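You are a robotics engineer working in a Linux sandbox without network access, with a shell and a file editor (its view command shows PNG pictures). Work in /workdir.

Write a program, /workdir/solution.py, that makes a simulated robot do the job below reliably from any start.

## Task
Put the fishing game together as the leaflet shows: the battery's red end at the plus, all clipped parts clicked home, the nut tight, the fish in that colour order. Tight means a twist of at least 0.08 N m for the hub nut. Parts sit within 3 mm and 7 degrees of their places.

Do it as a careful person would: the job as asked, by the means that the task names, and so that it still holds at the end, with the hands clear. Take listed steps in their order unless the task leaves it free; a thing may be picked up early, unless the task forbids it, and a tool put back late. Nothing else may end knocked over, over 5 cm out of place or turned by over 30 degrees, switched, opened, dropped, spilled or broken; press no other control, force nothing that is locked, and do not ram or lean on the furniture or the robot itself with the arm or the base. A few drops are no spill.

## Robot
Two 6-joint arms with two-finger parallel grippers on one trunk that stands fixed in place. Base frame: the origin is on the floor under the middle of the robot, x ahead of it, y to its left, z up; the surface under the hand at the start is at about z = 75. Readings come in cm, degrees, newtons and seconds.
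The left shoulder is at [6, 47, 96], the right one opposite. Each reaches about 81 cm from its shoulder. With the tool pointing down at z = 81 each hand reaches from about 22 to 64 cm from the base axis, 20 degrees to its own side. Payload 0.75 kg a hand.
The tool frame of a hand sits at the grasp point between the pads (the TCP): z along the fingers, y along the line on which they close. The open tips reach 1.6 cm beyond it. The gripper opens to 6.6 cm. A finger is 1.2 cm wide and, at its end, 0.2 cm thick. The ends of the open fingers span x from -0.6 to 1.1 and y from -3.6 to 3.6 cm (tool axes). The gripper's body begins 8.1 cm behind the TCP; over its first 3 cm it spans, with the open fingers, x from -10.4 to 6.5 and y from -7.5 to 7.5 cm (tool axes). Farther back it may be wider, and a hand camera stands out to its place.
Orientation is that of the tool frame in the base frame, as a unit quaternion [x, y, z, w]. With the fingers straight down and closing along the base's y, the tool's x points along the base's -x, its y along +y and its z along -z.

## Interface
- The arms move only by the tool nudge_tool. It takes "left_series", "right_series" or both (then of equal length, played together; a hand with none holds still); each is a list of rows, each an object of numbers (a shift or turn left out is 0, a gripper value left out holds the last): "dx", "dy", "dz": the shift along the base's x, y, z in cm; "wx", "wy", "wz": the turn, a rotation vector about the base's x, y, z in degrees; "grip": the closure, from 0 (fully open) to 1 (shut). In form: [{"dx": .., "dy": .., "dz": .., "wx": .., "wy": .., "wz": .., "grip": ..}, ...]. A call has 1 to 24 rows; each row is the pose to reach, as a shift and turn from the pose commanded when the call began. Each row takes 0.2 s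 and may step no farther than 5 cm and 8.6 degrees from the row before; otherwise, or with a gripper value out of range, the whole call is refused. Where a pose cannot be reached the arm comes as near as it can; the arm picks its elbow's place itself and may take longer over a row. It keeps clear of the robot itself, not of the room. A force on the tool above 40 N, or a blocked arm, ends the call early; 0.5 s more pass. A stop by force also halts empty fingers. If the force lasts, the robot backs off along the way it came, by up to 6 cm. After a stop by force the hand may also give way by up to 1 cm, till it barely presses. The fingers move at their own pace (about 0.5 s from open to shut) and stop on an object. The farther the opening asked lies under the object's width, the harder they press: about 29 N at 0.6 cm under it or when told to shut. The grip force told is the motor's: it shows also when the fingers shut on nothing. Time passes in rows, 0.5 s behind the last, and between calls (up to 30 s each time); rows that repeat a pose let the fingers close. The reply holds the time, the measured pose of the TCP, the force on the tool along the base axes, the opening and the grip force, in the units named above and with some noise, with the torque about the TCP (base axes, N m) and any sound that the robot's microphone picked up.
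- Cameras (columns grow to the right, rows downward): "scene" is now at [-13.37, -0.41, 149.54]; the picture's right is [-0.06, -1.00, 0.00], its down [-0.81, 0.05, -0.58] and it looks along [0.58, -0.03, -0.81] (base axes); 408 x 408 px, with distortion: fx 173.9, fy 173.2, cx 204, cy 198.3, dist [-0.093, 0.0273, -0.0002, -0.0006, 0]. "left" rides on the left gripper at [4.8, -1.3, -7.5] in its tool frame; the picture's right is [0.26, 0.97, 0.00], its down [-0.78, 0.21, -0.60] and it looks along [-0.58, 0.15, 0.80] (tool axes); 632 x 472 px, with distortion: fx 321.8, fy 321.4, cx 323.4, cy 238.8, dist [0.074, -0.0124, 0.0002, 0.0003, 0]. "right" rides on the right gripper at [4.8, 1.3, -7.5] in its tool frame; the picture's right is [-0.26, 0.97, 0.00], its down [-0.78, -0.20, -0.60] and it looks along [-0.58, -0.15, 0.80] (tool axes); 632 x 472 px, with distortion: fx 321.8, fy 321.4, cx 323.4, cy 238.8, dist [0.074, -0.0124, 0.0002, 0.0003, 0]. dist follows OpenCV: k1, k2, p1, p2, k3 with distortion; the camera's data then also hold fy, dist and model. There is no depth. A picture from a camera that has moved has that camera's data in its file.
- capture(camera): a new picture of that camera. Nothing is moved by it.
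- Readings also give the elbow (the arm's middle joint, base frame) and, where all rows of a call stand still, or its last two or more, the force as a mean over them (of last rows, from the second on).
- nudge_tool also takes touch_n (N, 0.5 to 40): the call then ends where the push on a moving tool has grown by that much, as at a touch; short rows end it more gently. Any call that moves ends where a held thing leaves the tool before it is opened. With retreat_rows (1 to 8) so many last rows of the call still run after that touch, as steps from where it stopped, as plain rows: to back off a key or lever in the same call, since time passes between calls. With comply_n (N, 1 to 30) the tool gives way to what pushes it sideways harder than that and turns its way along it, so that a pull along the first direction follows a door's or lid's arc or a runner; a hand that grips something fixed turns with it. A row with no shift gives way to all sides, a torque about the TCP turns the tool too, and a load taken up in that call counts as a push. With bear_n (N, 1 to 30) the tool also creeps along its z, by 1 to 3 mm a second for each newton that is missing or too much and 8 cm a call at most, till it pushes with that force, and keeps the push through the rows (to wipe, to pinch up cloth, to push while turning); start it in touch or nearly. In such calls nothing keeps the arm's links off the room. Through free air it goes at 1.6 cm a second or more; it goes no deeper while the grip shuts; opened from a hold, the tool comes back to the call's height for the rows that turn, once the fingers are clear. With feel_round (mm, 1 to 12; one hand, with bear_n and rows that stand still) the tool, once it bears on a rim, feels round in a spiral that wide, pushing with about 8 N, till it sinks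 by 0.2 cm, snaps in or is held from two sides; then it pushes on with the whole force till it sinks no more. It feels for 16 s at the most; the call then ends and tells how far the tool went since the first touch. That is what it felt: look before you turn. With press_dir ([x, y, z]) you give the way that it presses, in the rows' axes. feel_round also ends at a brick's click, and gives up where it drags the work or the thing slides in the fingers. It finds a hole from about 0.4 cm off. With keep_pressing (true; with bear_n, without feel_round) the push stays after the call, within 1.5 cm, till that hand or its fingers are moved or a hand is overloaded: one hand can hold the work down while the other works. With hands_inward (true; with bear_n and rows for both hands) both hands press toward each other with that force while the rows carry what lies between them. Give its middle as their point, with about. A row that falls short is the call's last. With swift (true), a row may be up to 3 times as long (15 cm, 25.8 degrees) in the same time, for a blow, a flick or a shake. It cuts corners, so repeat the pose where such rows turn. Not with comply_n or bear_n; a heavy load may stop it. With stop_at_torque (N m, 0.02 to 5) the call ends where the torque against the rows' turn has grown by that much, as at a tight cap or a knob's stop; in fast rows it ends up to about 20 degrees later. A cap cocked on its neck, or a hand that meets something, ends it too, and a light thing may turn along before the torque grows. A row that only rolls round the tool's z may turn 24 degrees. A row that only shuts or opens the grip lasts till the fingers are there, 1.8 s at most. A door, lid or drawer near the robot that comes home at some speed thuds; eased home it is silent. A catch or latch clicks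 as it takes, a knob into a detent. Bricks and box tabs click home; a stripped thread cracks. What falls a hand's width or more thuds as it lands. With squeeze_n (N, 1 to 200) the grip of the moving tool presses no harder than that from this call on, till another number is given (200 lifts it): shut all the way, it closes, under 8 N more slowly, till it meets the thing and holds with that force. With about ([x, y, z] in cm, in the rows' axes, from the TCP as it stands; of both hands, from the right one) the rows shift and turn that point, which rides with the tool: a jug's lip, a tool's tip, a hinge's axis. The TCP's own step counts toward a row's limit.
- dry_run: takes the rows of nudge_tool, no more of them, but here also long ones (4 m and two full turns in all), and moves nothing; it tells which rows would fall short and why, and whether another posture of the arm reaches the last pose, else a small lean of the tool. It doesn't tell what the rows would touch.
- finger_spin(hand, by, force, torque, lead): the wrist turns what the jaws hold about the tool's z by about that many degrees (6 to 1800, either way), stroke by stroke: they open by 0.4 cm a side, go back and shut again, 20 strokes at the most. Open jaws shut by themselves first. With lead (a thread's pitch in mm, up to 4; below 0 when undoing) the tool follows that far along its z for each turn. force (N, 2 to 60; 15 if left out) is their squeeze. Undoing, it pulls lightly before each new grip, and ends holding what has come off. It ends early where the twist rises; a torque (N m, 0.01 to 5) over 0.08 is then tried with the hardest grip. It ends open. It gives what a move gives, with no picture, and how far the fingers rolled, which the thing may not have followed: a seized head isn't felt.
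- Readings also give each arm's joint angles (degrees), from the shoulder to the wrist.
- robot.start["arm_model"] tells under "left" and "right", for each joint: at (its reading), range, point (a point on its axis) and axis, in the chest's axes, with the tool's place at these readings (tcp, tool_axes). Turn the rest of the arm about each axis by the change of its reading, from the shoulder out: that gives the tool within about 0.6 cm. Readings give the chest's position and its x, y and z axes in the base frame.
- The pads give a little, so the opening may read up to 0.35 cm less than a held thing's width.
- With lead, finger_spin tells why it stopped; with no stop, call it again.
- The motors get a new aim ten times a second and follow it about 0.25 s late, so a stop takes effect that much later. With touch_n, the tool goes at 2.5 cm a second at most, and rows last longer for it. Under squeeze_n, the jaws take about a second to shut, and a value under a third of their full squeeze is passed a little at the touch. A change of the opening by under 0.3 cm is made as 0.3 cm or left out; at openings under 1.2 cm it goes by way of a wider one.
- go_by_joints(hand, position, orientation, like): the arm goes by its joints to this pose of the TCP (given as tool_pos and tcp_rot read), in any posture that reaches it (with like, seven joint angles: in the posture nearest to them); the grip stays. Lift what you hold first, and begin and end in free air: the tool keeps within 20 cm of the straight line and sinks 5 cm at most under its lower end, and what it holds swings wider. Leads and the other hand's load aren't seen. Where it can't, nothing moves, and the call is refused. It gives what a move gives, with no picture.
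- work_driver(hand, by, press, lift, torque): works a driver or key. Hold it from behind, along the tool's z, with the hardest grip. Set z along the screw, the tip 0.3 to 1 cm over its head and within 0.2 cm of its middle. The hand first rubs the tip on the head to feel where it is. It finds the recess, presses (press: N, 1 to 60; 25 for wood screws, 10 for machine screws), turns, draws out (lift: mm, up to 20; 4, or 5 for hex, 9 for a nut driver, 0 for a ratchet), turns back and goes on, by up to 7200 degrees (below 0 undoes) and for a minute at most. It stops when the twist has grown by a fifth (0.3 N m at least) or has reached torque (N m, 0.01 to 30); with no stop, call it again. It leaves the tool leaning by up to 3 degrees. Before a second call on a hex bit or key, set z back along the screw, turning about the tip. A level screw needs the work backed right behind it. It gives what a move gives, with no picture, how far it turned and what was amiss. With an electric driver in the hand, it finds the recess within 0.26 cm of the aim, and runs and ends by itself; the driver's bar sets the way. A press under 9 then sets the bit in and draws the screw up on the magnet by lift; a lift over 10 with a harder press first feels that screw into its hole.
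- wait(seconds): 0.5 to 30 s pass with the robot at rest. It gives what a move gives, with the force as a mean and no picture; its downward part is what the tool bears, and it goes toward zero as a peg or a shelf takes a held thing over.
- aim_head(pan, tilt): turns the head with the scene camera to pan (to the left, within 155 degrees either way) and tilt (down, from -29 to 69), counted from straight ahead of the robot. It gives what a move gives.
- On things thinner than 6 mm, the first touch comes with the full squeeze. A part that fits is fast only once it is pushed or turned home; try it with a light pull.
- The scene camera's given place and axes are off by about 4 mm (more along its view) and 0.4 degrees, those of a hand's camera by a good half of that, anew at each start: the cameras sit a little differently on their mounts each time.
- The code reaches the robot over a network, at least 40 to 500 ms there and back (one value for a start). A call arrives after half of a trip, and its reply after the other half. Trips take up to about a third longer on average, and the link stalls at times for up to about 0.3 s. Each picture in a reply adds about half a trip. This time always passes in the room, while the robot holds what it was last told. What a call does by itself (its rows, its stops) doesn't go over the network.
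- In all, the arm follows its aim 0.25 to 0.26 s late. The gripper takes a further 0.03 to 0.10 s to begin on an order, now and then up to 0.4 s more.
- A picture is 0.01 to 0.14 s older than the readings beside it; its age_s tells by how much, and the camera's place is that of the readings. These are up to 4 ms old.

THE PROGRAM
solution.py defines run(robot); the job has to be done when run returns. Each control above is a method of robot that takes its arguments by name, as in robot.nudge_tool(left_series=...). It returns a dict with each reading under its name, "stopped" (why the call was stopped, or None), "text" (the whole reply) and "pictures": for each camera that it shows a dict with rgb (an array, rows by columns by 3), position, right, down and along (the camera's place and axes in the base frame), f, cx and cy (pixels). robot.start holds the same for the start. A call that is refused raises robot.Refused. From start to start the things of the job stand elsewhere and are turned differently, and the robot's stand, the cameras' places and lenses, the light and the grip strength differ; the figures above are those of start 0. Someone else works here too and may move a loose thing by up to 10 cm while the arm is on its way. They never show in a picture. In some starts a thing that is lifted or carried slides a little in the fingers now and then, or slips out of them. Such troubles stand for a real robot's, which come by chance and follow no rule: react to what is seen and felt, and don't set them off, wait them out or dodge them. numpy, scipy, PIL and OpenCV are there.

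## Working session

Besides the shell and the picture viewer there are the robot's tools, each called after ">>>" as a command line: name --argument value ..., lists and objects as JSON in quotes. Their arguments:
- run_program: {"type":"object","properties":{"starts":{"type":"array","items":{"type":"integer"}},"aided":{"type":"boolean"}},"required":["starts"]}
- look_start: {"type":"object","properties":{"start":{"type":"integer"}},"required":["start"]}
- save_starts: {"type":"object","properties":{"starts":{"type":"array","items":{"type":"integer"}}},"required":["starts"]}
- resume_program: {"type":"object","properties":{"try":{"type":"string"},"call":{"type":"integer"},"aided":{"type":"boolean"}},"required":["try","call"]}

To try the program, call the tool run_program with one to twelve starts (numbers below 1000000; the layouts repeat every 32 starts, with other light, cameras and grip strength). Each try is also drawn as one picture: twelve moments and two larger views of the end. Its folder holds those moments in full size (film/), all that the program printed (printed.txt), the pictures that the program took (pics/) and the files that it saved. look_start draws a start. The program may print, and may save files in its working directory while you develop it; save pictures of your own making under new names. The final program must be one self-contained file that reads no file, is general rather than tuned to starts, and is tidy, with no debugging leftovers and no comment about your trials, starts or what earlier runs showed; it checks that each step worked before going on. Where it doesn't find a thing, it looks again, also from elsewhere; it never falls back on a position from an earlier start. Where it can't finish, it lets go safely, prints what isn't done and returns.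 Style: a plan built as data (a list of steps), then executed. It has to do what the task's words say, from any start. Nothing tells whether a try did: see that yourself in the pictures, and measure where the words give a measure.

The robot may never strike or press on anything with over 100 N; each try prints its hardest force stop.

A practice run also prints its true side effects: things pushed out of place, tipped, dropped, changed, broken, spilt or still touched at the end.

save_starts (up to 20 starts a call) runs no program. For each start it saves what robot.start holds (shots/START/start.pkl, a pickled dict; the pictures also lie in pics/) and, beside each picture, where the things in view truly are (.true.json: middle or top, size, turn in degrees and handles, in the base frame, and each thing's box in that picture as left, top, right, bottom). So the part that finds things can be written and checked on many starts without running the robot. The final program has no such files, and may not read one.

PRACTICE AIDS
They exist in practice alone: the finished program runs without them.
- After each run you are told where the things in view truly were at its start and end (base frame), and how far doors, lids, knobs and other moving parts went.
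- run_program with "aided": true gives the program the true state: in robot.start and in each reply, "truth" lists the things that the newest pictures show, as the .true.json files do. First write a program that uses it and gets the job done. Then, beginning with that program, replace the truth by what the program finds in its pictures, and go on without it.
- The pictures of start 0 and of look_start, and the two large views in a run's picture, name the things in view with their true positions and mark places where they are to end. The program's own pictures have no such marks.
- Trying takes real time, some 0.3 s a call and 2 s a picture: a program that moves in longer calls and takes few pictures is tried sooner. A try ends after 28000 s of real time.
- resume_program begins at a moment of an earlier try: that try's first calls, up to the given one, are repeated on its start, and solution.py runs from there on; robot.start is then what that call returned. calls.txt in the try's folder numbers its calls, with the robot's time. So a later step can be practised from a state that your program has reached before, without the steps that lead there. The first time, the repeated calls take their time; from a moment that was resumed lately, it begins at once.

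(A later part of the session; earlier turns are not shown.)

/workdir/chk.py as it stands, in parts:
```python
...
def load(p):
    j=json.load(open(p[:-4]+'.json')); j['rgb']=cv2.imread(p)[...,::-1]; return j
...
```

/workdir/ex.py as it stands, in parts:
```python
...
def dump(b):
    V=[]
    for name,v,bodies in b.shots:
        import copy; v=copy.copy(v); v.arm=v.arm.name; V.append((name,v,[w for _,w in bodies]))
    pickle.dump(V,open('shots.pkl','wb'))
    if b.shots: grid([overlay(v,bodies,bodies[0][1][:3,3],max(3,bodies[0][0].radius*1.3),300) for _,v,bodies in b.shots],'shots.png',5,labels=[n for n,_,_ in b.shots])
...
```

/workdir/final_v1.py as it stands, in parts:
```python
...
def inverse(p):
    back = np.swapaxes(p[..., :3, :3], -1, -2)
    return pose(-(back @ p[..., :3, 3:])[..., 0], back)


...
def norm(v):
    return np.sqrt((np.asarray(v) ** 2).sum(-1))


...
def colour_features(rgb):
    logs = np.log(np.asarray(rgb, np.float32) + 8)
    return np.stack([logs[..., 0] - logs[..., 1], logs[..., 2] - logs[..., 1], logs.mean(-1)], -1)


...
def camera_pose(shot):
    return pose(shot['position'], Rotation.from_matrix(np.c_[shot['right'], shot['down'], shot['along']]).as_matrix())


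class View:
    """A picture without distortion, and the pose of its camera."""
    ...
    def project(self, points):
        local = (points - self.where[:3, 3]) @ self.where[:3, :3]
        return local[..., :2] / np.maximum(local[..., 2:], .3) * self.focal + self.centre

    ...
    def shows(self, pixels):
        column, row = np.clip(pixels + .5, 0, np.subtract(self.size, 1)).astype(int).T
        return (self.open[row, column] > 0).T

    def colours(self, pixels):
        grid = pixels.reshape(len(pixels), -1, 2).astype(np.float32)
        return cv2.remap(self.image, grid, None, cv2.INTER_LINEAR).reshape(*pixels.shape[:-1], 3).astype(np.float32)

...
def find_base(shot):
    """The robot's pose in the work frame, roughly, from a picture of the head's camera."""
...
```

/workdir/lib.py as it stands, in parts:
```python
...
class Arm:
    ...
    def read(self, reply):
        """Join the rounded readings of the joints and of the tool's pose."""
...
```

View /workdir/v/a.png

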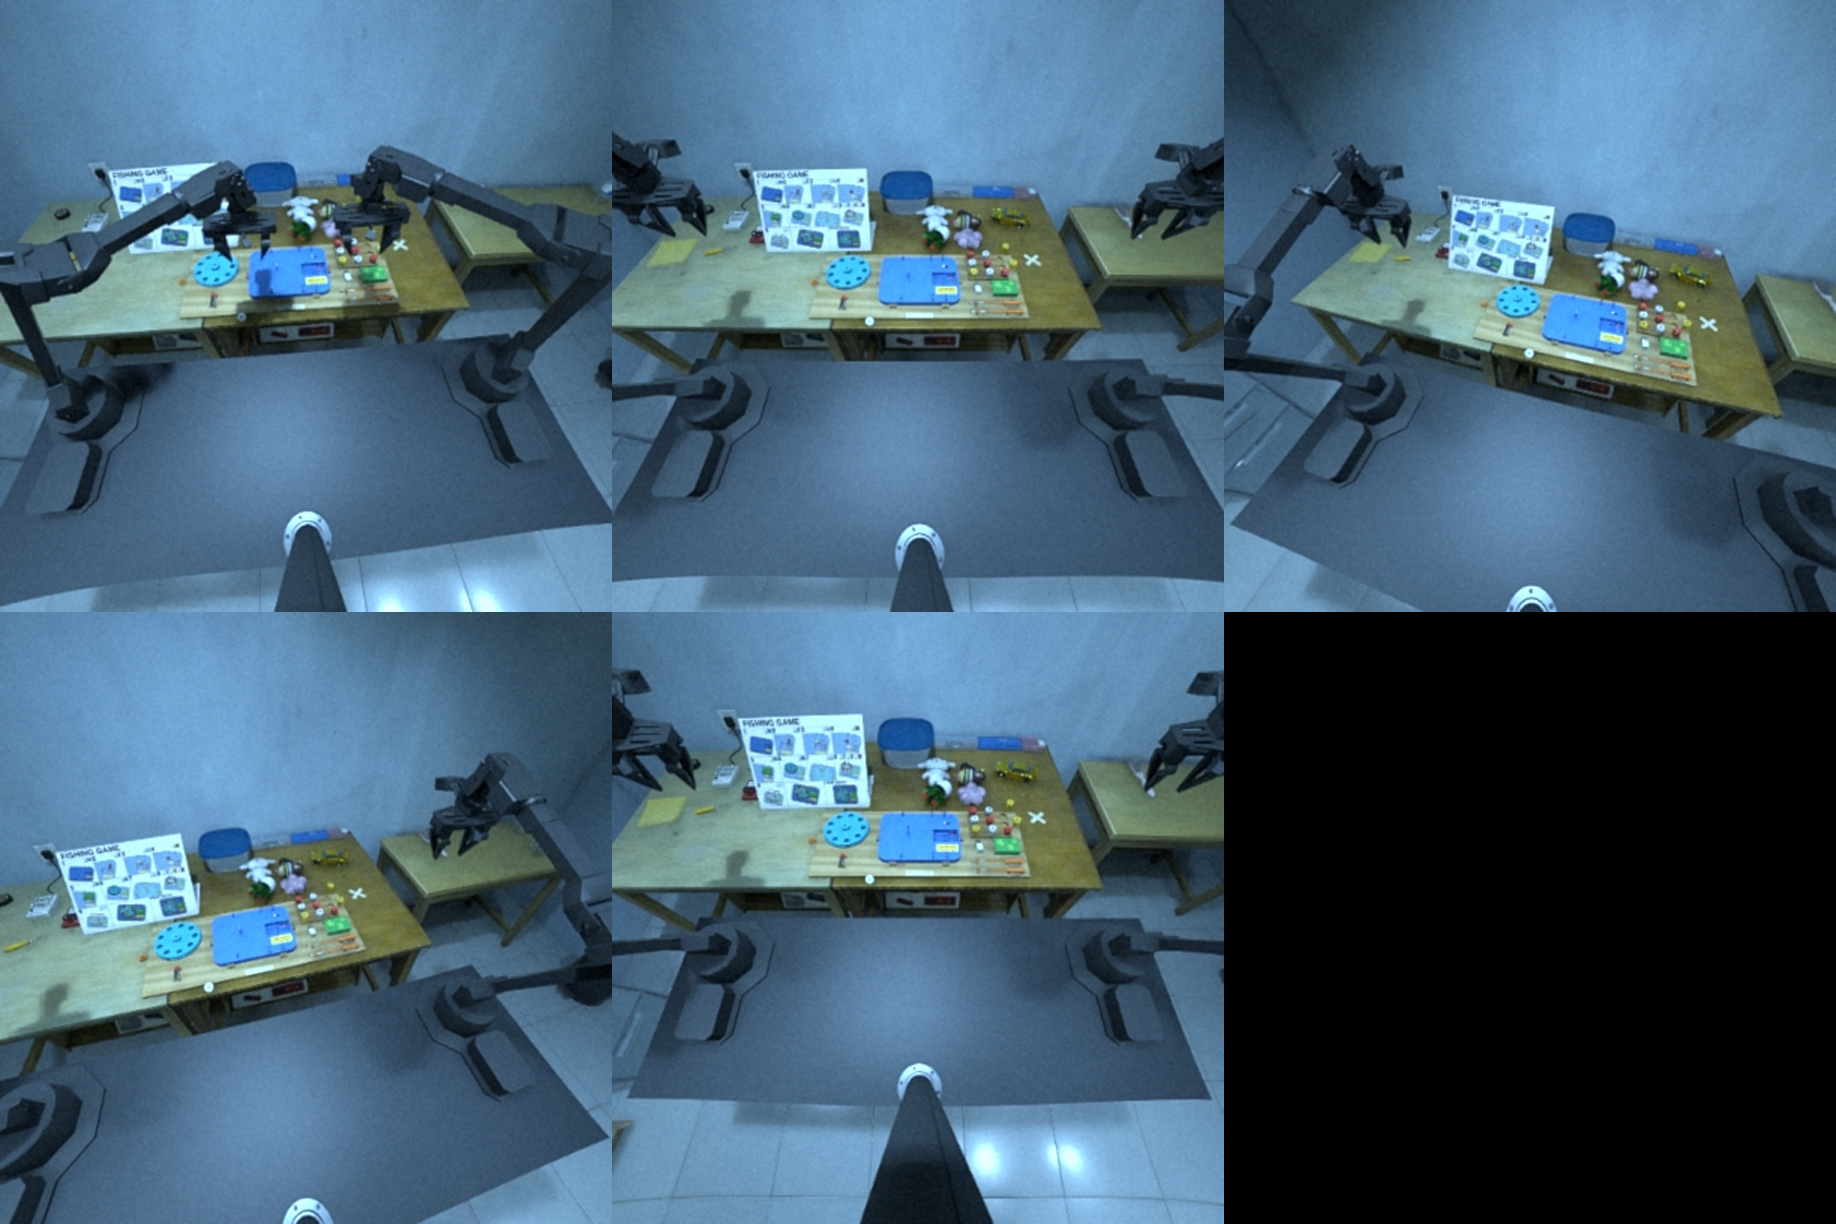

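View /workdir/v/bay2.png

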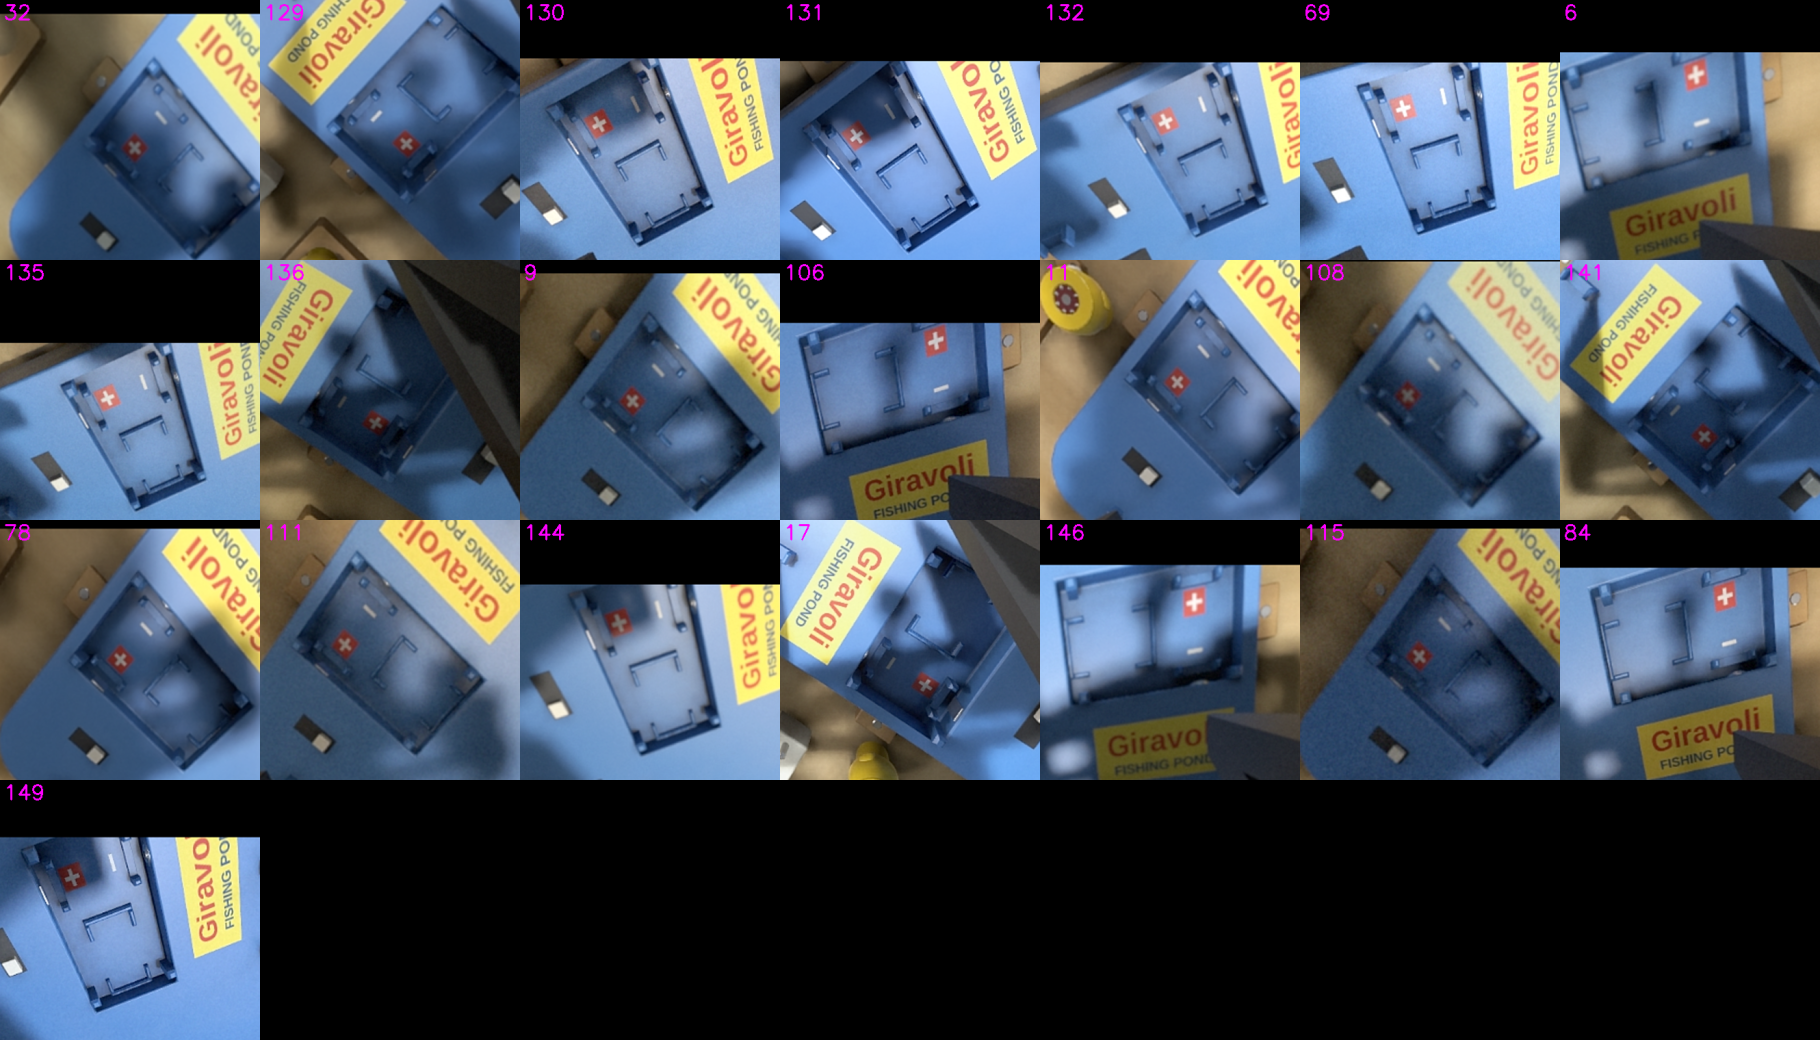

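>>> save_starts --starts '[1000,1001,1002,1003,1004,1005,1006,1007,1008,1009,1010,1011,1012,1013,1014,1015,1016,1017,1018,1019]'

```text
shots/1000: start.pkl, pics/000_scene.true.json, pics/000_right.true.json, pics/000_left.true.json
shots/1001: start.pkl, pics/000_scene.true.json, pics/000_right.true.json, pics/000_left.true.json
shots/1002: start.pkl, pics/000_scene.true.json, pics/000_right.true.json, pics/000_left.true.json
shots/1003: start.pkl, pics/000_scene.true.json, pics/000_right.true.json, pics/000_left.true.json
shots/1004: start.pkl, pics/000_scene.true.json, pics/000_right.true.json, pics/000_left.true.json
shots/1005: start.pkl, pics/000_scene.true.json, pics/000_right.true.json, pics/000_left.true.json
shots/1006: start.pkl, pics/000_scene.true.json, pics/000_right.true.json, pics/000_left.true.json
shots/1007: start.pkl, pics/000_scene.true.json, pics/000_right.true.json, pics/000_left.true.json
shots/1008: start.pkl, pics/000_scene.true.json, pics/000_right.true.json, pics/000_left.true.json
shots/1009: start.pkl, pics/000_scene.true.json, pics/000_right.true.json, pics/000_left.true.json
shots/1010: start.pkl, pics/000_scene.true.json, pics/000_right.true.json, pics/000_left.true.json
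shots/1011: start.pkl, pics/000_scene.true.json, pics/000_right.true.json, pics/000_left.true.json
shots/1012: start.pkl, pics/000_scene.true.json, pics/000_right.true.json, pics/000_left.true.json
shots/1013: start.pkl, pics/000_scene.true.json, pics/000_right.true.json, pics/000_left.true.json
shots/1014: start.pkl, pics/000_scene.true.json, pics/000_right.true.json, pics/000_left.true.json
shots/1015: start.pkl, pics/000_scene.true.json, pics/000_right.true.json, pics/000_left.true.json
shots/1016: start.pkl, pics/000_scene.true.json, pics/000_right.true.json, pics/000_left.true.json
shots/1017: start.pkl, pics/000_scene.true.json, pics/000_right.true.json, pics/000_left.true.json
shots/1018: start.pkl, pics/000_scene.true.json, pics/000_right.true.json, pics/000_left.true.json
shots/1019: start.pkl, pics/000_scene.true.json, pics/000_right.true.json, pics/000_left.true.json
```

```bash
cd /workdir; ls src; df -h . | tail -1; du -sh runs shots; ls shots/0 shots/0/pics
```

```text
a_geometry.py
b_shapes.py
c_vision.py
d_arm.py
e_parts.py
ef_finding.py
f_bench.py
g_job.py
/dev/vda        252G   12G   70G  15% /
9.6G	runs
137M	shots
shots/0:
pics
start.pkl

shots/0/pics:
000_left.json
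000_left.png
000_left.true.json
000_right.json
000_right.png
000_right.true.json
000_scene.json
000_scene.png
000_scene.true.json
```

>>> save_starts --starts '[1020,1021,1022,1023,1024,1025,1026,1027,1028,1029,1030,1031,1032,1033,1034,1035,1036,1037,1038,1039]'

```text
shots/1020: start.pkl, pics/000_scene.true.json, pics/000_right.true.json, pics/000_left.true.json
shots/1021: start.pkl, pics/000_scene.true.json, pics/000_right.true.json, pics/000_left.true.json
shots/1022: start.pkl, pics/000_scene.true.json, pics/000_right.true.json, pics/000_left.true.json
shots/1023: start.pkl, pics/000_scene.true.json, pics/000_right.true.json, pics/000_left.true.json
shots/1024: start.pkl, pics/000_scene.true.json, pics/000_right.true.json, pics/000_left.true.json
shots/1025: start.pkl, pics/000_scene.true.json, pics/000_right.true.json, pics/000_left.true.json
shots/1026: start.pkl, pics/000_scene.true.json, pics/000_right.true.json, pics/000_left.true.json
shots/1027: start.pkl, pics/000_scene.true.json, pics/000_right.true.json, pics/000_left.true.json
shots/1028: start.pkl, pics/000_scene.true.json, pics/000_right.true.json, pics/000_left.true.json
shots/1029: start.pkl, pics/000_scene.true.json, pics/000_right.true.json, pics/000_left.true.json
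shots/1030: start.pkl, pics/000_scene.true.json, pics/000_right.true.json, pics/000_left.true.json
shots/1031: start.pkl, pics/000_scene.true.json, pics/000_right.true.json, pics/000_left.true.json
shots/1032: start.pkl, pics/000_scene.true.json, pics/000_right.true.json, pics/000_left.true.json
shots/1033: start.pkl, pics/000_scene.true.json, pics/000_right.true.json, pics/000_left.true.json
shots/1034: start.pkl, pics/000_scene.true.json, pics/000_right.true.json, pics/000_left.true.json
shots/1035: start.pkl, pics/000_scene.true.json, pics/000_right.true.json, pics/000_left.true.json
shots/1036: start.pkl, pics/000_scene.true.json, pics/000_right.true.json, pics/000_left.true.json
shots/1037: start.pkl, pics/000_scene.true.json, pics/000_right.true.json, pics/000_left.true.json
shots/1038: start.pkl, pics/000_scene.true.json, pics/000_right.true.json, pics/000_left.true.json
shots/1039: start.pkl, pics/000_scene.true.json, pics/000_right.true.json, pics/000_left.true.json
```

>>> save_starts --starts '[1040,1041,1042,1043,1044,1045,1046,1047,1048,1049,1050,1051,1052,1053,1054,1055,1056,1057,1058,1059]'

```text
shots/1040: start.pkl, pics/000_scene.true.json, pics/000_right.true.json, pics/000_left.true.json
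shots/1041: start.pkl, pics/000_scene.true.json, pics/000_right.true.json, pics/000_left.true.json
shots/1042: start.pkl, pics/000_scene.true.json, pics/000_right.true.json, pics/000_left.true.json
shots/1043: start.pkl, pics/000_scene.true.json, pics/000_right.true.json, pics/000_left.true.json
shots/1044: start.pkl, pics/000_scene.true.json, pics/000_right.true.json, pics/000_left.true.json
shots/1045: start.pkl, pics/000_scene.true.json, pics/000_right.true.json, pics/000_left.true.json
shots/1046: start.pkl, pics/000_scene.true.json, pics/000_right.true.json, pics/000_left.true.json
shots/1047: start.pkl, pics/000_scene.true.json, pics/000_right.true.json, pics/000_left.true.json
shots/1048: start.pkl, pics/000_scene.true.json, pics/000_right.true.json, pics/000_left.true.json
shots/1049: start.pkl, pics/000_scene.true.json, pics/000_right.true.json, pics/000_left.true.json
shots/1050: start.pkl, pics/000_scene.true.json, pics/000_right.true.json, pics/000_left.true.json
shots/1051: start.pkl, pics/000_scene.true.json, pics/000_right.true.json, pics/000_left.true.json
shots/1052: start.pkl, pics/000_scene.true.json, pics/000_right.true.json, pics/000_left.true.json
shots/1053: start.pkl, pics/000_scene.true.json, pics/000_right.true.json, pics/000_left.true.json
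shots/1054: start.pkl, pics/000_scene.true.json, pics/000_right.true.json, pics/000_left.true.json
shots/1055: start.pkl, pics/000_scene.true.json, pics/000_right.true.json, pics/000_left.true.json
shots/1056: start.pkl, pics/000_scene.true.json, pics/000_right.true.json, pics/000_left.true.json
shots/1057: start.pkl, pics/000_scene.true.json, pics/000_right.true.json, pics/000_left.true.json
shots/1058: start.pkl, pics/000_scene.true.json, pics/000_right.true.json, pics/000_left.true.json
shots/1059: start.pkl, pics/000_scene.true.json, pics/000_right.true.json, pics/000_left.true.json
```

>>> save_starts --starts '[1060,1061,1062,1063,1064,1065,1066,1067,1068,1069,1070,1071,1072,1073,1074,1075,1076,1077,1078,1079]'

```text
shots/1060: start.pkl, pics/000_scene.true.json, pics/000_right.true.json, pics/000_left.true.json
shots/1061: start.pkl, pics/000_scene.true.json, pics/000_right.true.json, pics/000_left.true.json
shots/1062: start.pkl, pics/000_scene.true.json, pics/000_right.true.json, pics/000_left.true.json
shots/1063: start.pkl, pics/000_scene.true.json, pics/000_right.true.json, pics/000_left.true.json
shots/1064: start.pkl, pics/000_scene.true.json, pics/000_right.true.json, pics/000_left.true.json
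shots/1065: start.pkl, pics/000_scene.true.json, pics/000_right.true.json, pics/000_left.true.json
shots/1066: start.pkl, pics/000_scene.true.json, pics/000_right.true.json, pics/000_left.true.json
shots/1067: start.pkl, pics/000_scene.true.json, pics/000_right.true.json, pics/000_left.true.json
shots/1068: start.pkl, pics/000_scene.true.json, pics/000_right.true.json, pics/000_left.true.json
shots/1069: start.pkl, pics/000_scene.true.json, pics/000_right.true.json, pics/000_left.true.json
shots/1070: start.pkl, pics/000_scene.true.json, pics/000_right.true.json, pics/000_left.true.json
shots/1071: start.pkl, pics/000_scene.true.json, pics/000_right.true.json, pics/000_left.true.json
shots/1072: start.pkl, pics/000_scene.true.json, pics/000_right.true.json, pics/000_left.true.json
shots/1073: start.pkl, pics/000_scene.true.json, pics/000_right.true.json, pics/000_left.true.json
shots/1074: start.pkl, pics/000_scene.true.json, pics/000_right.true.json, pics/000_left.true.json
shots/1075: start.pkl, pics/000_scene.true.json, pics/000_right.true.json, pics/000_left.true.json
shots/1076: start.pkl, pics/000_scene.true.json, pics/000_right.true.json, pics/000_left.true.json
shots/1077: start.pkl, pics/000_scene.true.json, pics/000_right.true.json, pics/000_left.true.json
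shots/1078: start.pkl, pics/000_scene.true.json, pics/000_right.true.json, pics/000_left.true.json
shots/1079: start.pkl, pics/000_scene.true.json, pics/000_right.true.json, pics/000_left.true.json
```

>>> save_starts --starts '[1080,1081,1082,1083,1084,1085,1086,1087,1088,1089,1090,1091,1092,1093,1094,1095,1096,1097,1098,1099]'

```text
shots/1080: start.pkl, pics/000_scene.true.json, pics/000_right.true.json, pics/000_left.true.json
shots/1081: start.pkl, pics/000_scene.true.json, pics/000_right.true.json, pics/000_left.true.json
shots/1082: start.pkl, pics/000_scene.true.json, pics/000_right.true.json, pics/000_left.true.json
shots/1083: start.pkl, pics/000_scene.true.json, pics/000_right.true.json, pics/000_left.true.json
shots/1084: start.pkl, pics/000_scene.true.json, pics/000_right.true.json, pics/000_left.true.json
shots/1085: start.pkl, pics/000_scene.true.json, pics/000_right.true.json, pics/000_left.true.json
shots/1086: start.pkl, pics/000_scene.true.json, pics/000_right.true.json, pics/000_left.true.json
shots/1087: start.pkl, pics/000_scene.true.json, pics/000_right.true.json, pics/000_left.true.json
shots/1088: start.pkl, pics/000_scene.true.json, pics/000_right.true.json, pics/000_left.true.json
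shots/1089: start.pkl, pics/000_scene.true.json, pics/000_right.true.json, pics/000_left.true.json
shots/1090: start.pkl, pics/000_scene.true.json, pics/000_right.true.json, pics/000_left.true.json
shots/1091: start.pkl, pics/000_scene.true.json, pics/000_right.true.json, pics/000_left.true.json
shots/1092: start.pkl, pics/000_scene.true.json, pics/000_right.true.json, pics/000_left.true.json
shots/1093: start.pkl, pics/000_scene.true.json, pics/000_right.true.json, pics/000_left.true.json
shots/1094: start.pkl, pics/000_scene.true.json, pics/000_right.true.json, pics/000_left.true.json
shots/1095: start.pkl, pics/000_scene.true.json, pics/000_right.true.json, pics/000_left.true.json
shots/1096: start.pkl, pics/000_scene.true.json, pics/000_right.true.json, pics/000_left.true.json
shots/1097: start.pkl, pics/000_scene.true.json, pics/000_right.true.json, pics/000_left.true.json
shots/1098: start.pkl, pics/000_scene.true.json, pics/000_right.true.json, pics/000_left.true.json
shots/1099: start.pkl, pics/000_scene.true.json, pics/000_right.true.json, pics/000_left.true.json
```

>>> save_starts --starts '[1100,1101,1102,1103,1104,1105,1106,1107,1108,1109,1110,1111,1112,1113,1114,1115,1116,1117,1118,1119]'

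```text
shots/1100: start.pkl, pics/000_scene.true.json, pics/000_right.true.json, pics/000_left.true.json
shots/1101: start.pkl, pics/000_scene.true.json, pics/000_right.true.json, pics/000_left.true.json
shots/1102: start.pkl, pics/000_scene.true.json, pics/000_right.true.json, pics/000_left.true.json
shots/1103: start.pkl, pics/000_scene.true.json, pics/000_right.true.json, pics/000_left.true.json
shots/1104: start.pkl, pics/000_scene.true.json, pics/000_right.true.json, pics/000_left.true.json
shots/1105: start.pkl, pics/000_scene.true.json, pics/000_right.true.json, pics/000_left.true.json
shots/1106: start.pkl, pics/000_scene.true.json, pics/000_right.true.json, pics/000_left.true.json
shots/1107: start.pkl, pics/000_scene.true.json, pics/000_right.true.json, pics/000_left.true.json
shots/1108: start.pkl, pics/000_scene.true.json, pics/000_right.true.json, pics/000_left.true.json
shots/1109: start.pkl, pics/000_scene.true.json, pics/000_right.true.json, pics/000_left.true.json
shots/1110: start.pkl, pics/000_scene.true.json, pics/000_right.true.json, pics/000_left.true.json
shots/1111: start.pkl, pics/000_scene.true.json, pics/000_right.true.json, pics/000_left.true.json
shots/1112: start.pkl, pics/000_scene.true.json, pics/000_right.true.json, pics/000_left.true.json
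shots/1113: start.pkl, pics/000_scene.true.json, pics/000_right.true.json, pics/000_left.true.json
shots/1114: start.pkl, pics/000_scene.true.json, pics/000_right.true.json, pics/000_left.true.json
shots/1115: start.pkl, pics/000_scene.true.json, pics/000_right.true.json, pics/000_left.true.json
shots/1116: start.pkl, pics/000_scene.true.json, pics/000_right.true.json, pics/000_left.true.json
shots/1117: start.pkl, pics/000_scene.true.json, pics/000_right.true.json, pics/000_left.true.json
shots/1118: start.pkl, pics/000_scene.true.json, pics/000_right.true.json, pics/000_left.true.json
shots/1119: start.pkl, pics/000_scene.true.json, pics/000_right.true.json, pics/000_left.true.json
```

>>> save_starts --starts '[1120,1121,1122,1123,1124,1125,1126,1127,1128,1129,1130,1131,1132,1133,1134,1135,1136,1137,1138,1139]'

```text
shots/1120: start.pkl, pics/000_scene.true.json, pics/000_right.true.json, pics/000_left.true.json
shots/1121: start.pkl, pics/000_scene.true.json, pics/000_right.true.json, pics/000_left.true.json
shots/1122: start.pkl, pics/000_scene.true.json, pics/000_right.true.json, pics/000_left.true.json
shots/1123: start.pkl, pics/000_scene.true.json, pics/000_right.true.json, pics/000_left.true.json
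shots/1124: start.pkl, pics/000_scene.true.json, pics/000_right.true.json, pics/000_left.true.json
shots/1125: start.pkl, pics/000_scene.true.json, pics/000_right.true.json, pics/000_left.true.json
shots/1126: start.pkl, pics/000_scene.true.json, pics/000_right.true.json, pics/000_left.true.json
shots/1127: start.pkl, pics/000_scene.true.json, pics/000_right.true.json, pics/000_left.true.json
shots/1128: start.pkl, pics/000_scene.true.json, pics/000_right.true.json, pics/000_left.true.json
shots/1129: start.pkl, pics/000_scene.true.json, pics/000_right.true.json, pics/000_left.true.json
shots/1130: start.pkl, pics/000_scene.true.json, pics/000_right.true.json, pics/000_left.true.json
shots/1131: start.pkl, pics/000_scene.true.json, pics/000_right.true.json, pics/000_left.true.json
shots/1132: start.pkl, pics/000_scene.true.json, pics/000_right.true.json, pics/000_left.true.json
shots/1133: start.pkl, pics/000_scene.true.json, pics/000_right.true.json, pics/000_left.true.json
shots/1134: start.pkl, pics/000_scene.true.json, pics/000_right.true.json, pics/000_left.true.json
shots/1135: start.pkl, pics/000_scene.true.json, pics/000_right.true.json, pics/000_left.true.json
shots/1136: start.pkl, pics/000_scene.true.json, pics/000_right.true.json, pics/000_left.true.json
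shots/1137: start.pkl, pics/000_scene.true.json, pics/000_right.true.json, pics/000_left.true.json
shots/1138: start.pkl, pics/000_scene.true.json, pics/000_right.true.json, pics/000_left.true.json
shots/1139: start.pkl, pics/000_scene.true.json, pics/000_right.true.json, pics/000_left.true.json
```

>>> save_starts --starts '[1140,1141,1142,1143,1144,1145,1146,1147,1148,1149,1150,1151,1152,1153,1154,1155,1156,1157,1158,1159]'

```text
shots/1140: start.pkl, pics/000_scene.true.json, pics/000_right.true.json, pics/000_left.true.json
shots/1141: start.pkl, pics/000_scene.true.json, pics/000_right.true.json, pics/000_left.true.json
shots/1142: start.pkl, pics/000_scene.true.json, pics/000_right.true.json, pics/000_left.true.json
shots/1143: start.pkl, pics/000_scene.true.json, pics/000_right.true.json, pics/000_left.true.json
shots/1144: start.pkl, pics/000_scene.true.json, pics/000_right.true.json, pics/000_left.true.json
shots/1145: start.pkl, pics/000_scene.true.json, pics/000_right.true.json, pics/000_left.true.json
shots/1146: start.pkl, pics/000_scene.true.json, pics/000_right.true.json, pics/000_left.true.json
shots/1147: start.pkl, pics/000_scene.true.json, pics/000_right.true.json, pics/000_left.true.json
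shots/1148: start.pkl, pics/000_scene.true.json, pics/000_right.true.json, pics/000_left.true.json
shots/1149: start.pkl, pics/000_scene.true.json, pics/000_right.true.json, pics/000_left.true.json
shots/1150: start.pkl, pics/000_scene.true.json, pics/000_right.true.json, pics/000_left.true.json
shots/1151: start.pkl, pics/000_scene.true.json, pics/000_right.true.json, pics/000_left.true.json
shots/1152: start.pkl, pics/000_scene.true.json, pics/000_right.true.json, pics/000_left.true.json
shots/1153: start.pkl, pics/000_scene.true.json, pics/000_right.true.json, pics/000_left.true.json
shots/1154: start.pkl, pics/000_scene.true.json, pics/000_right.true.json, pics/000_left.true.json
shots/1155: start.pkl, pics/000_scene.true.json, pics/000_right.true.json, pics/000_left.true.json
shots/1156: start.pkl, pics/000_scene.true.json, pics/000_right.true.json, pics/000_left.true.json
shots/1157: start.pkl, pics/000_scene.true.json, pics/000_right.true.json, pics/000_left.true.json
shots/1158: start.pkl, pics/000_scene.true.json, pics/000_right.true.json, pics/000_left.true.json
shots/1159: start.pkl, pics/000_scene.true.json, pics/000_right.true.json, pics/000_left.true.json
```

```bash
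cd /workdir && python3 - <<'EOF'
import json,cv2,numpy as np,glob
print(open('shots/1000/pics/000_scene.true.json').read()[:1500])
ims=[np.concatenate([cv2.imread(f'runs/039_start164/pics/000_{c}.png') for c in ('left','right')],1)]
cv2.imwrite('v/a.png',np.concatenate(ims))
EOF
```

```text
{"time_s": 0.0, "things": [{"name": "pond turntable", "centre": [55.3, 30.5, 77.8], "size": [15.8, 15.8, 2.8], "yaw": -90.0, "tilt": 0, "foot_top_z": [76.4, 79.2], "box": [132, 147, 164, 171]}, {"name": "red fish", "centre": [57.9, -19.6, 78.1], "size": [2.6, 2.6, 3.4], "yaw": -90.0, "tilt": 0, "foot_top_z": [76.4, 79.8], "box": [244, 150, 250, 157]}, {"name": "yellow fish", "centre": [53.5, -14.0, 78.1], "size": [2.6, 2.6, 3.4], "yaw": -90.0, "tilt": 0, "foot_top_z": [76.4, 79.8], "box": [233, 156, 240, 164]}, {"name": "white fish", "centre": [62.3, -19.6, 78.1], "size": [2.6, 2.6, 3.4], "yaw": -90.0, "tilt": 0, "foot_top_z": [76.4, 79.8], "box": [243, 144, 249, 150]}, {"name": "red fish", "centre": [48.9, -24.5, 78.1], "size": [2.6, 2.6, 3.4], "yaw": 156.0, "tilt": 0, "foot_top_z": [76.4, 79.8], "box": [257, 164, 263, 172]}, {"name": "yellow fish", "centre": [57.9, -25.2, 78.1], "size": [2.6, 2.6, 3.4], "yaw": -90.0, "tilt": 0, "foot_top_z": [76.4, 79.8], "box": [256, 151, 261, 158]}, {"name": "white fish", "centre": [53.5, -19.6, 78.1], "size": [2.6, 2.6, 3.4], "yaw": -90.0, "tilt": 0, "foot_top_z": [76.4, 79.8], "box": [245, 157, 251, 164]}, {"name": "red fish", "centre": [62.3, -14.0, 78.1], "size": [2.6, 2.6, 3.4], "yaw": -90.0, "tilt": 0, "foot_top_z": [76.4, 79.8], "box": [232, 144, 238, 150]}, {"name": "yellow fish", "centre": [66.1, -27.6, 76.7], "size": [2.6, 2.6, 3.4], "yaw": 0.0, "tilt": 0, "foot_top_z": [75.0, 78.4], "box": [257, 142, 262, 148]}, {"name": "white
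```

View /workdir/v/a.png

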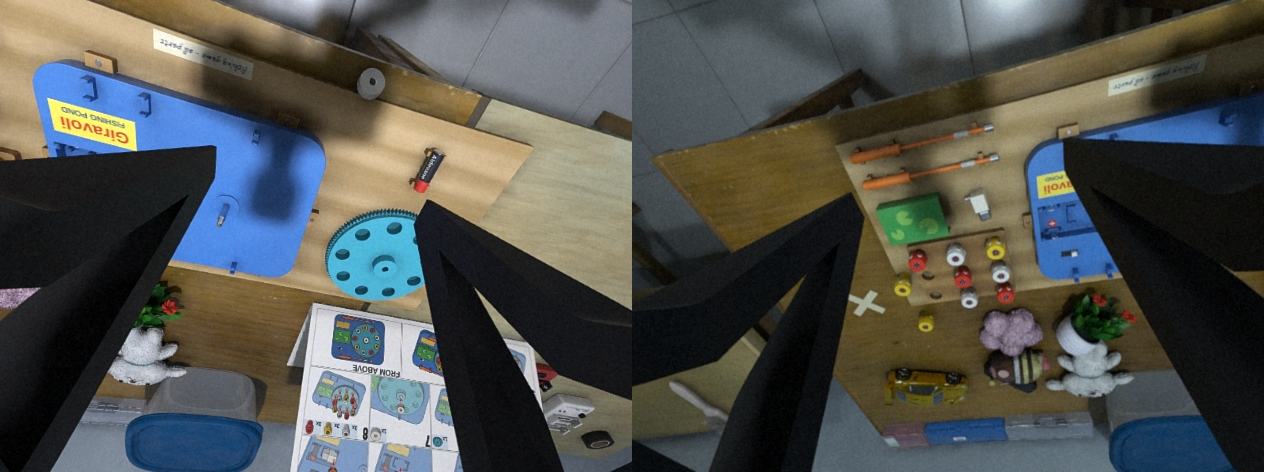

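```bash
cd /workdir && cat > cs.py <<'EOF'
"""colour statistics of the cameras over all saved starts"""
import glob,json,os,cv2,numpy as np,pickle
import final_v1 as S
from chk import load
def centres():
    C={}
    for d in glob.glob('shots/*'):
        n=int(d.split('/')[1])
        for c in ('scene','left','right'):
            for t in json.load(open(f'{d}/pics/000_{c}.true.json'))['things']:
                if t['name']=='game battery': C.setdefault(n%32,[]).append(np.array(t['centre'][:2])+[10,-25])
    return {k:np.median(v,0) for k,v in C.items()}
def dirs():
    D={int(d.split('/')[1]):d for d in glob.glob('shots/*')}
    for d in glob.glob('runs/03[3-9]_start*')+glob.glob('runs/04*_start*'): D.setdefault(int(d.split('start')[1]),d)
    return dict(sorted(D.items()))
if __name__=='__main__':
    C=centres(); pickle.dump(C,open('v/centres.pkl','wb')); print(len(C)); rows={}
    g=np.stack(np.meshgrid(np.arange(-7,7.1,.5),np.arange(-2,10.1,.5),[3.4]),-1).reshape(-1,3)
    w=np.stack(np.meshgrid(np.arange(-13,11.1,.5),np.r_[np.arange(16,33,.5),-np.arange(16,33,.5)],[1.4]),-1).reshape(-1,3)
    for n,d in dirs().items():
        o=np.r_[C[n%32],75]; r=[]
        for c in ('scene','left','right'):
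            s=load(f'{d}/pics/000_{c}.png'); v=S.View(s,S.camera_pose(s))
            for pts,paint in ((g,0),(w,1)):
                px=v.project(pts+o); px=px[v.shows(px)]
                f=S.colour_features(v.colours(px)) if len(px) else np.zeros((0,3))
                if paint==0: f=f[(f[:,1]-f[:,0]>.45)&(f[:,2]>3.9)]
                else: f=f[(f[:,2]>4)&(f[:,0]-f[:,1]>-.2)]
                r.append(np.median(f,0) if len(f)>30 else np.full(3,np.nan))
        st=S.find_base(load(f'{d}/pics/000_scene.png'))
        err=np.nan if st is None else np.linalg.norm(S.inverse(st)[:2,3]-o[:2])
        rows[n]=(np.array(r),err)
    pickle.dump(rows,open('v/cs.pkl','wb'))
    A=np.array([r for r,e in rows.values()]); N=np.array(list(rows)); np.set_printoptions(precision=2,suppress=True,linewidth=150)
    for k,nm in enumerate(['scene base','scene wood','left base','left wood','right base','right wood']):
        print(nm,np.isfinite(A[:,k,0]).sum())
        for j in range(3): print('   ',np.nanpercentile(A[:,k,j],[0,1,5,25,50,75,95,99,100]))
    print(len(rows),'not found',[n for n,(r,e) in rows.items() if np.isnan(e)]); print('far',[(n,round(e,1)) for n,(r,e) in rows.items() if e>1.6])
EOF
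time python3 cs.py
```

```text
32
scene base 235
    [-0.79 -0.57 -0.51 -0.48 -0.46 -0.43 -0.4  -0.37 -0.34]
    [0.28 0.33 0.34 0.37 0.4  0.42 0.45 0.48 0.5 ]
    [4.07 4.16 4.39 4.75 4.89 4.97 5.1  5.16 5.23]
scene wood 235
    [-0.14  0.06  0.12  0.15  0.17  0.19  0.23  0.24  0.27]
    [-0.46 -0.44 -0.42 -0.39 -0.36 -0.33 -0.29 -0.26 -0.12]
    [4.52 4.55 4.61 4.74 4.82 4.91 5.03 5.09 5.14]
left base 235
    [-0.56 -0.54 -0.51 -0.48 -0.44 -0.41 -0.37 -0.33 -0.32]
    [0.18 0.32 0.34 0.37 0.39 0.41 0.45 0.47 0.48]
    [4.06 4.22 4.34 4.71 4.87 4.95 5.11 5.15 5.31]
left wood 235
    [0.07 0.09 0.11 0.14 0.17 0.19 0.22 0.25 0.27]
    [-0.43 -0.43 -0.4  -0.38 -0.35 -0.32 -0.28 -0.25 -0.11]
    [4.43 4.53 4.67 4.83 4.94 5.02 5.15 5.22 5.37]
right base 171
    [-0.63 -0.53 -0.51 -0.47 -0.44 -0.42 -0.38 -0.36 -0.34]
    [0.29 0.31 0.33 0.36 0.39 0.42 0.46 0.48 0.49]
    [4.05 4.07 4.22 4.69 4.89 5.   5.13 5.18 5.24]
right wood 208
    [0.01 0.09 0.12 0.15 0.18 0.2  0.24 0.28 0.28]
    [-0.49 -0.46 -0.45 -0.41 -0.38 -0.35 -0.3  -0.28 -0.27]
    [4.44 4.47 4.55 4.66 4.73 4.82 4.97 5.1  5.16]
235 not found [164]
far [(50, np.float64(1.7)), (1093, np.float64(1.9)), (1124, np.float64(1.6))]
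real	0m35.954s
user	0m35.116s
sys	0m0.373s
```

```bash
cd /workdir && python3 - <<'EOF'
import pickle,numpy as np,cv2
from cs import dirs
rows=pickle.load(open('v/cs.pkl','rb')); D=dirs()
A=np.array([r for r,e in rows.values()]); N=np.array(list(rows)); np.set_printoptions(precision=2,suppress=True,linewidth=150)
ims=[]
for k,c in ((1,'scene'),(3,'left'),(5,'right')):
    dev=A[:,k,:2]-np.nanmedian(A[:,k,:2],0); devb=A[:,k-1,:2]-np.nanmedian(A[:,k-1,:2],0)
    m=np.where(np.isnan(devb),dev,(dev+devb)/2)
    o=np.argsort(-np.nan_to_num(np.linalg.norm(m,axis=1)))[:6]
    for i in o: print(c,N[i],dev[i],devb[i],A[i,k,2].round(2))
    row=[]
    for i in o[:5]:
        im=cv2.resize(cv2.imread(f'{D[N[i]]}/pics/000_{c}.png'),(380,284),interpolation=cv2.INTER_AREA); cv2.putText(im,f'{N[i]} {c}',(5,28),0,.9,(255,0,255),2); row.append(im)
    ims.append(np.concatenate(row,1))
cv2.imwrite('v/a.png',np.concatenate(ims))
print(np.corrcoef(np.nan_to_num(A[:,[1,3,5],0]-np.nanmedian(A[:,[1,3,5],0],0)).T))
print(np.corrcoef(np.nan_to_num(A[:,[1,3,5],2]-np.nanmedian(A[:,[1,3,5],2],0)).T))
EOF
```

```text
scene 164 [-0.31  0.24] [-0.33  0.04] 5.06
scene 1074 [-0.1  0.1] [-0.09  0.1 ] 4.86
scene 1132 [-0.11  0.12] [-0.09  0.08] 4.76
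scene 111 [ 0.1  -0.09] [ 0.12 -0.07] 4.68
scene 1084 [-0.12  0.07] [-0.13  0.03] 4.94
scene 69 [-0.11  0.07] [-0.12  0.06] 4.94
left 1151 [-0.1   0.04] [-0.12  0.05] 4.73
left 164 [-0.04  0.1 ] [-0.05  0.09] 5.1
left 1112 [-0.06  0.09] [-0.07  0.08] 4.69
left 9 [ 0.08 -0.08] [ 0.08 -0.07] 5.0
left 1028 [-0.09  0.01] [-0.11  0.03] 4.72
left 1010 [ 0.06 -0.03] [ 0.13 -0.04] 4.83
right 1091 [-0.16  0.11] [-0.18  0.1 ] 4.84
right 1074 [-0.07  0.1 ] [-0.09  0.1 ] 4.77
right 83 [ 0.1  -0.11] [ 0.1  -0.05] 4.5
right 164 [-0.08  0.08] [-0.09  0.09] 4.61
right 1110 [-0.09  0.07] [-0.09  0.08] 4.54
right 1120 [ 0.1  -0.05] [nan nan] 4.82
[[1.   0.42 0.41]
 [0.42 1.   0.33]
 [0.41 0.33 1.  ]]
[[1.   0.53 0.49]
 [0.53 1.   0.19]
 [0.49 0.19 1.  ]]
```

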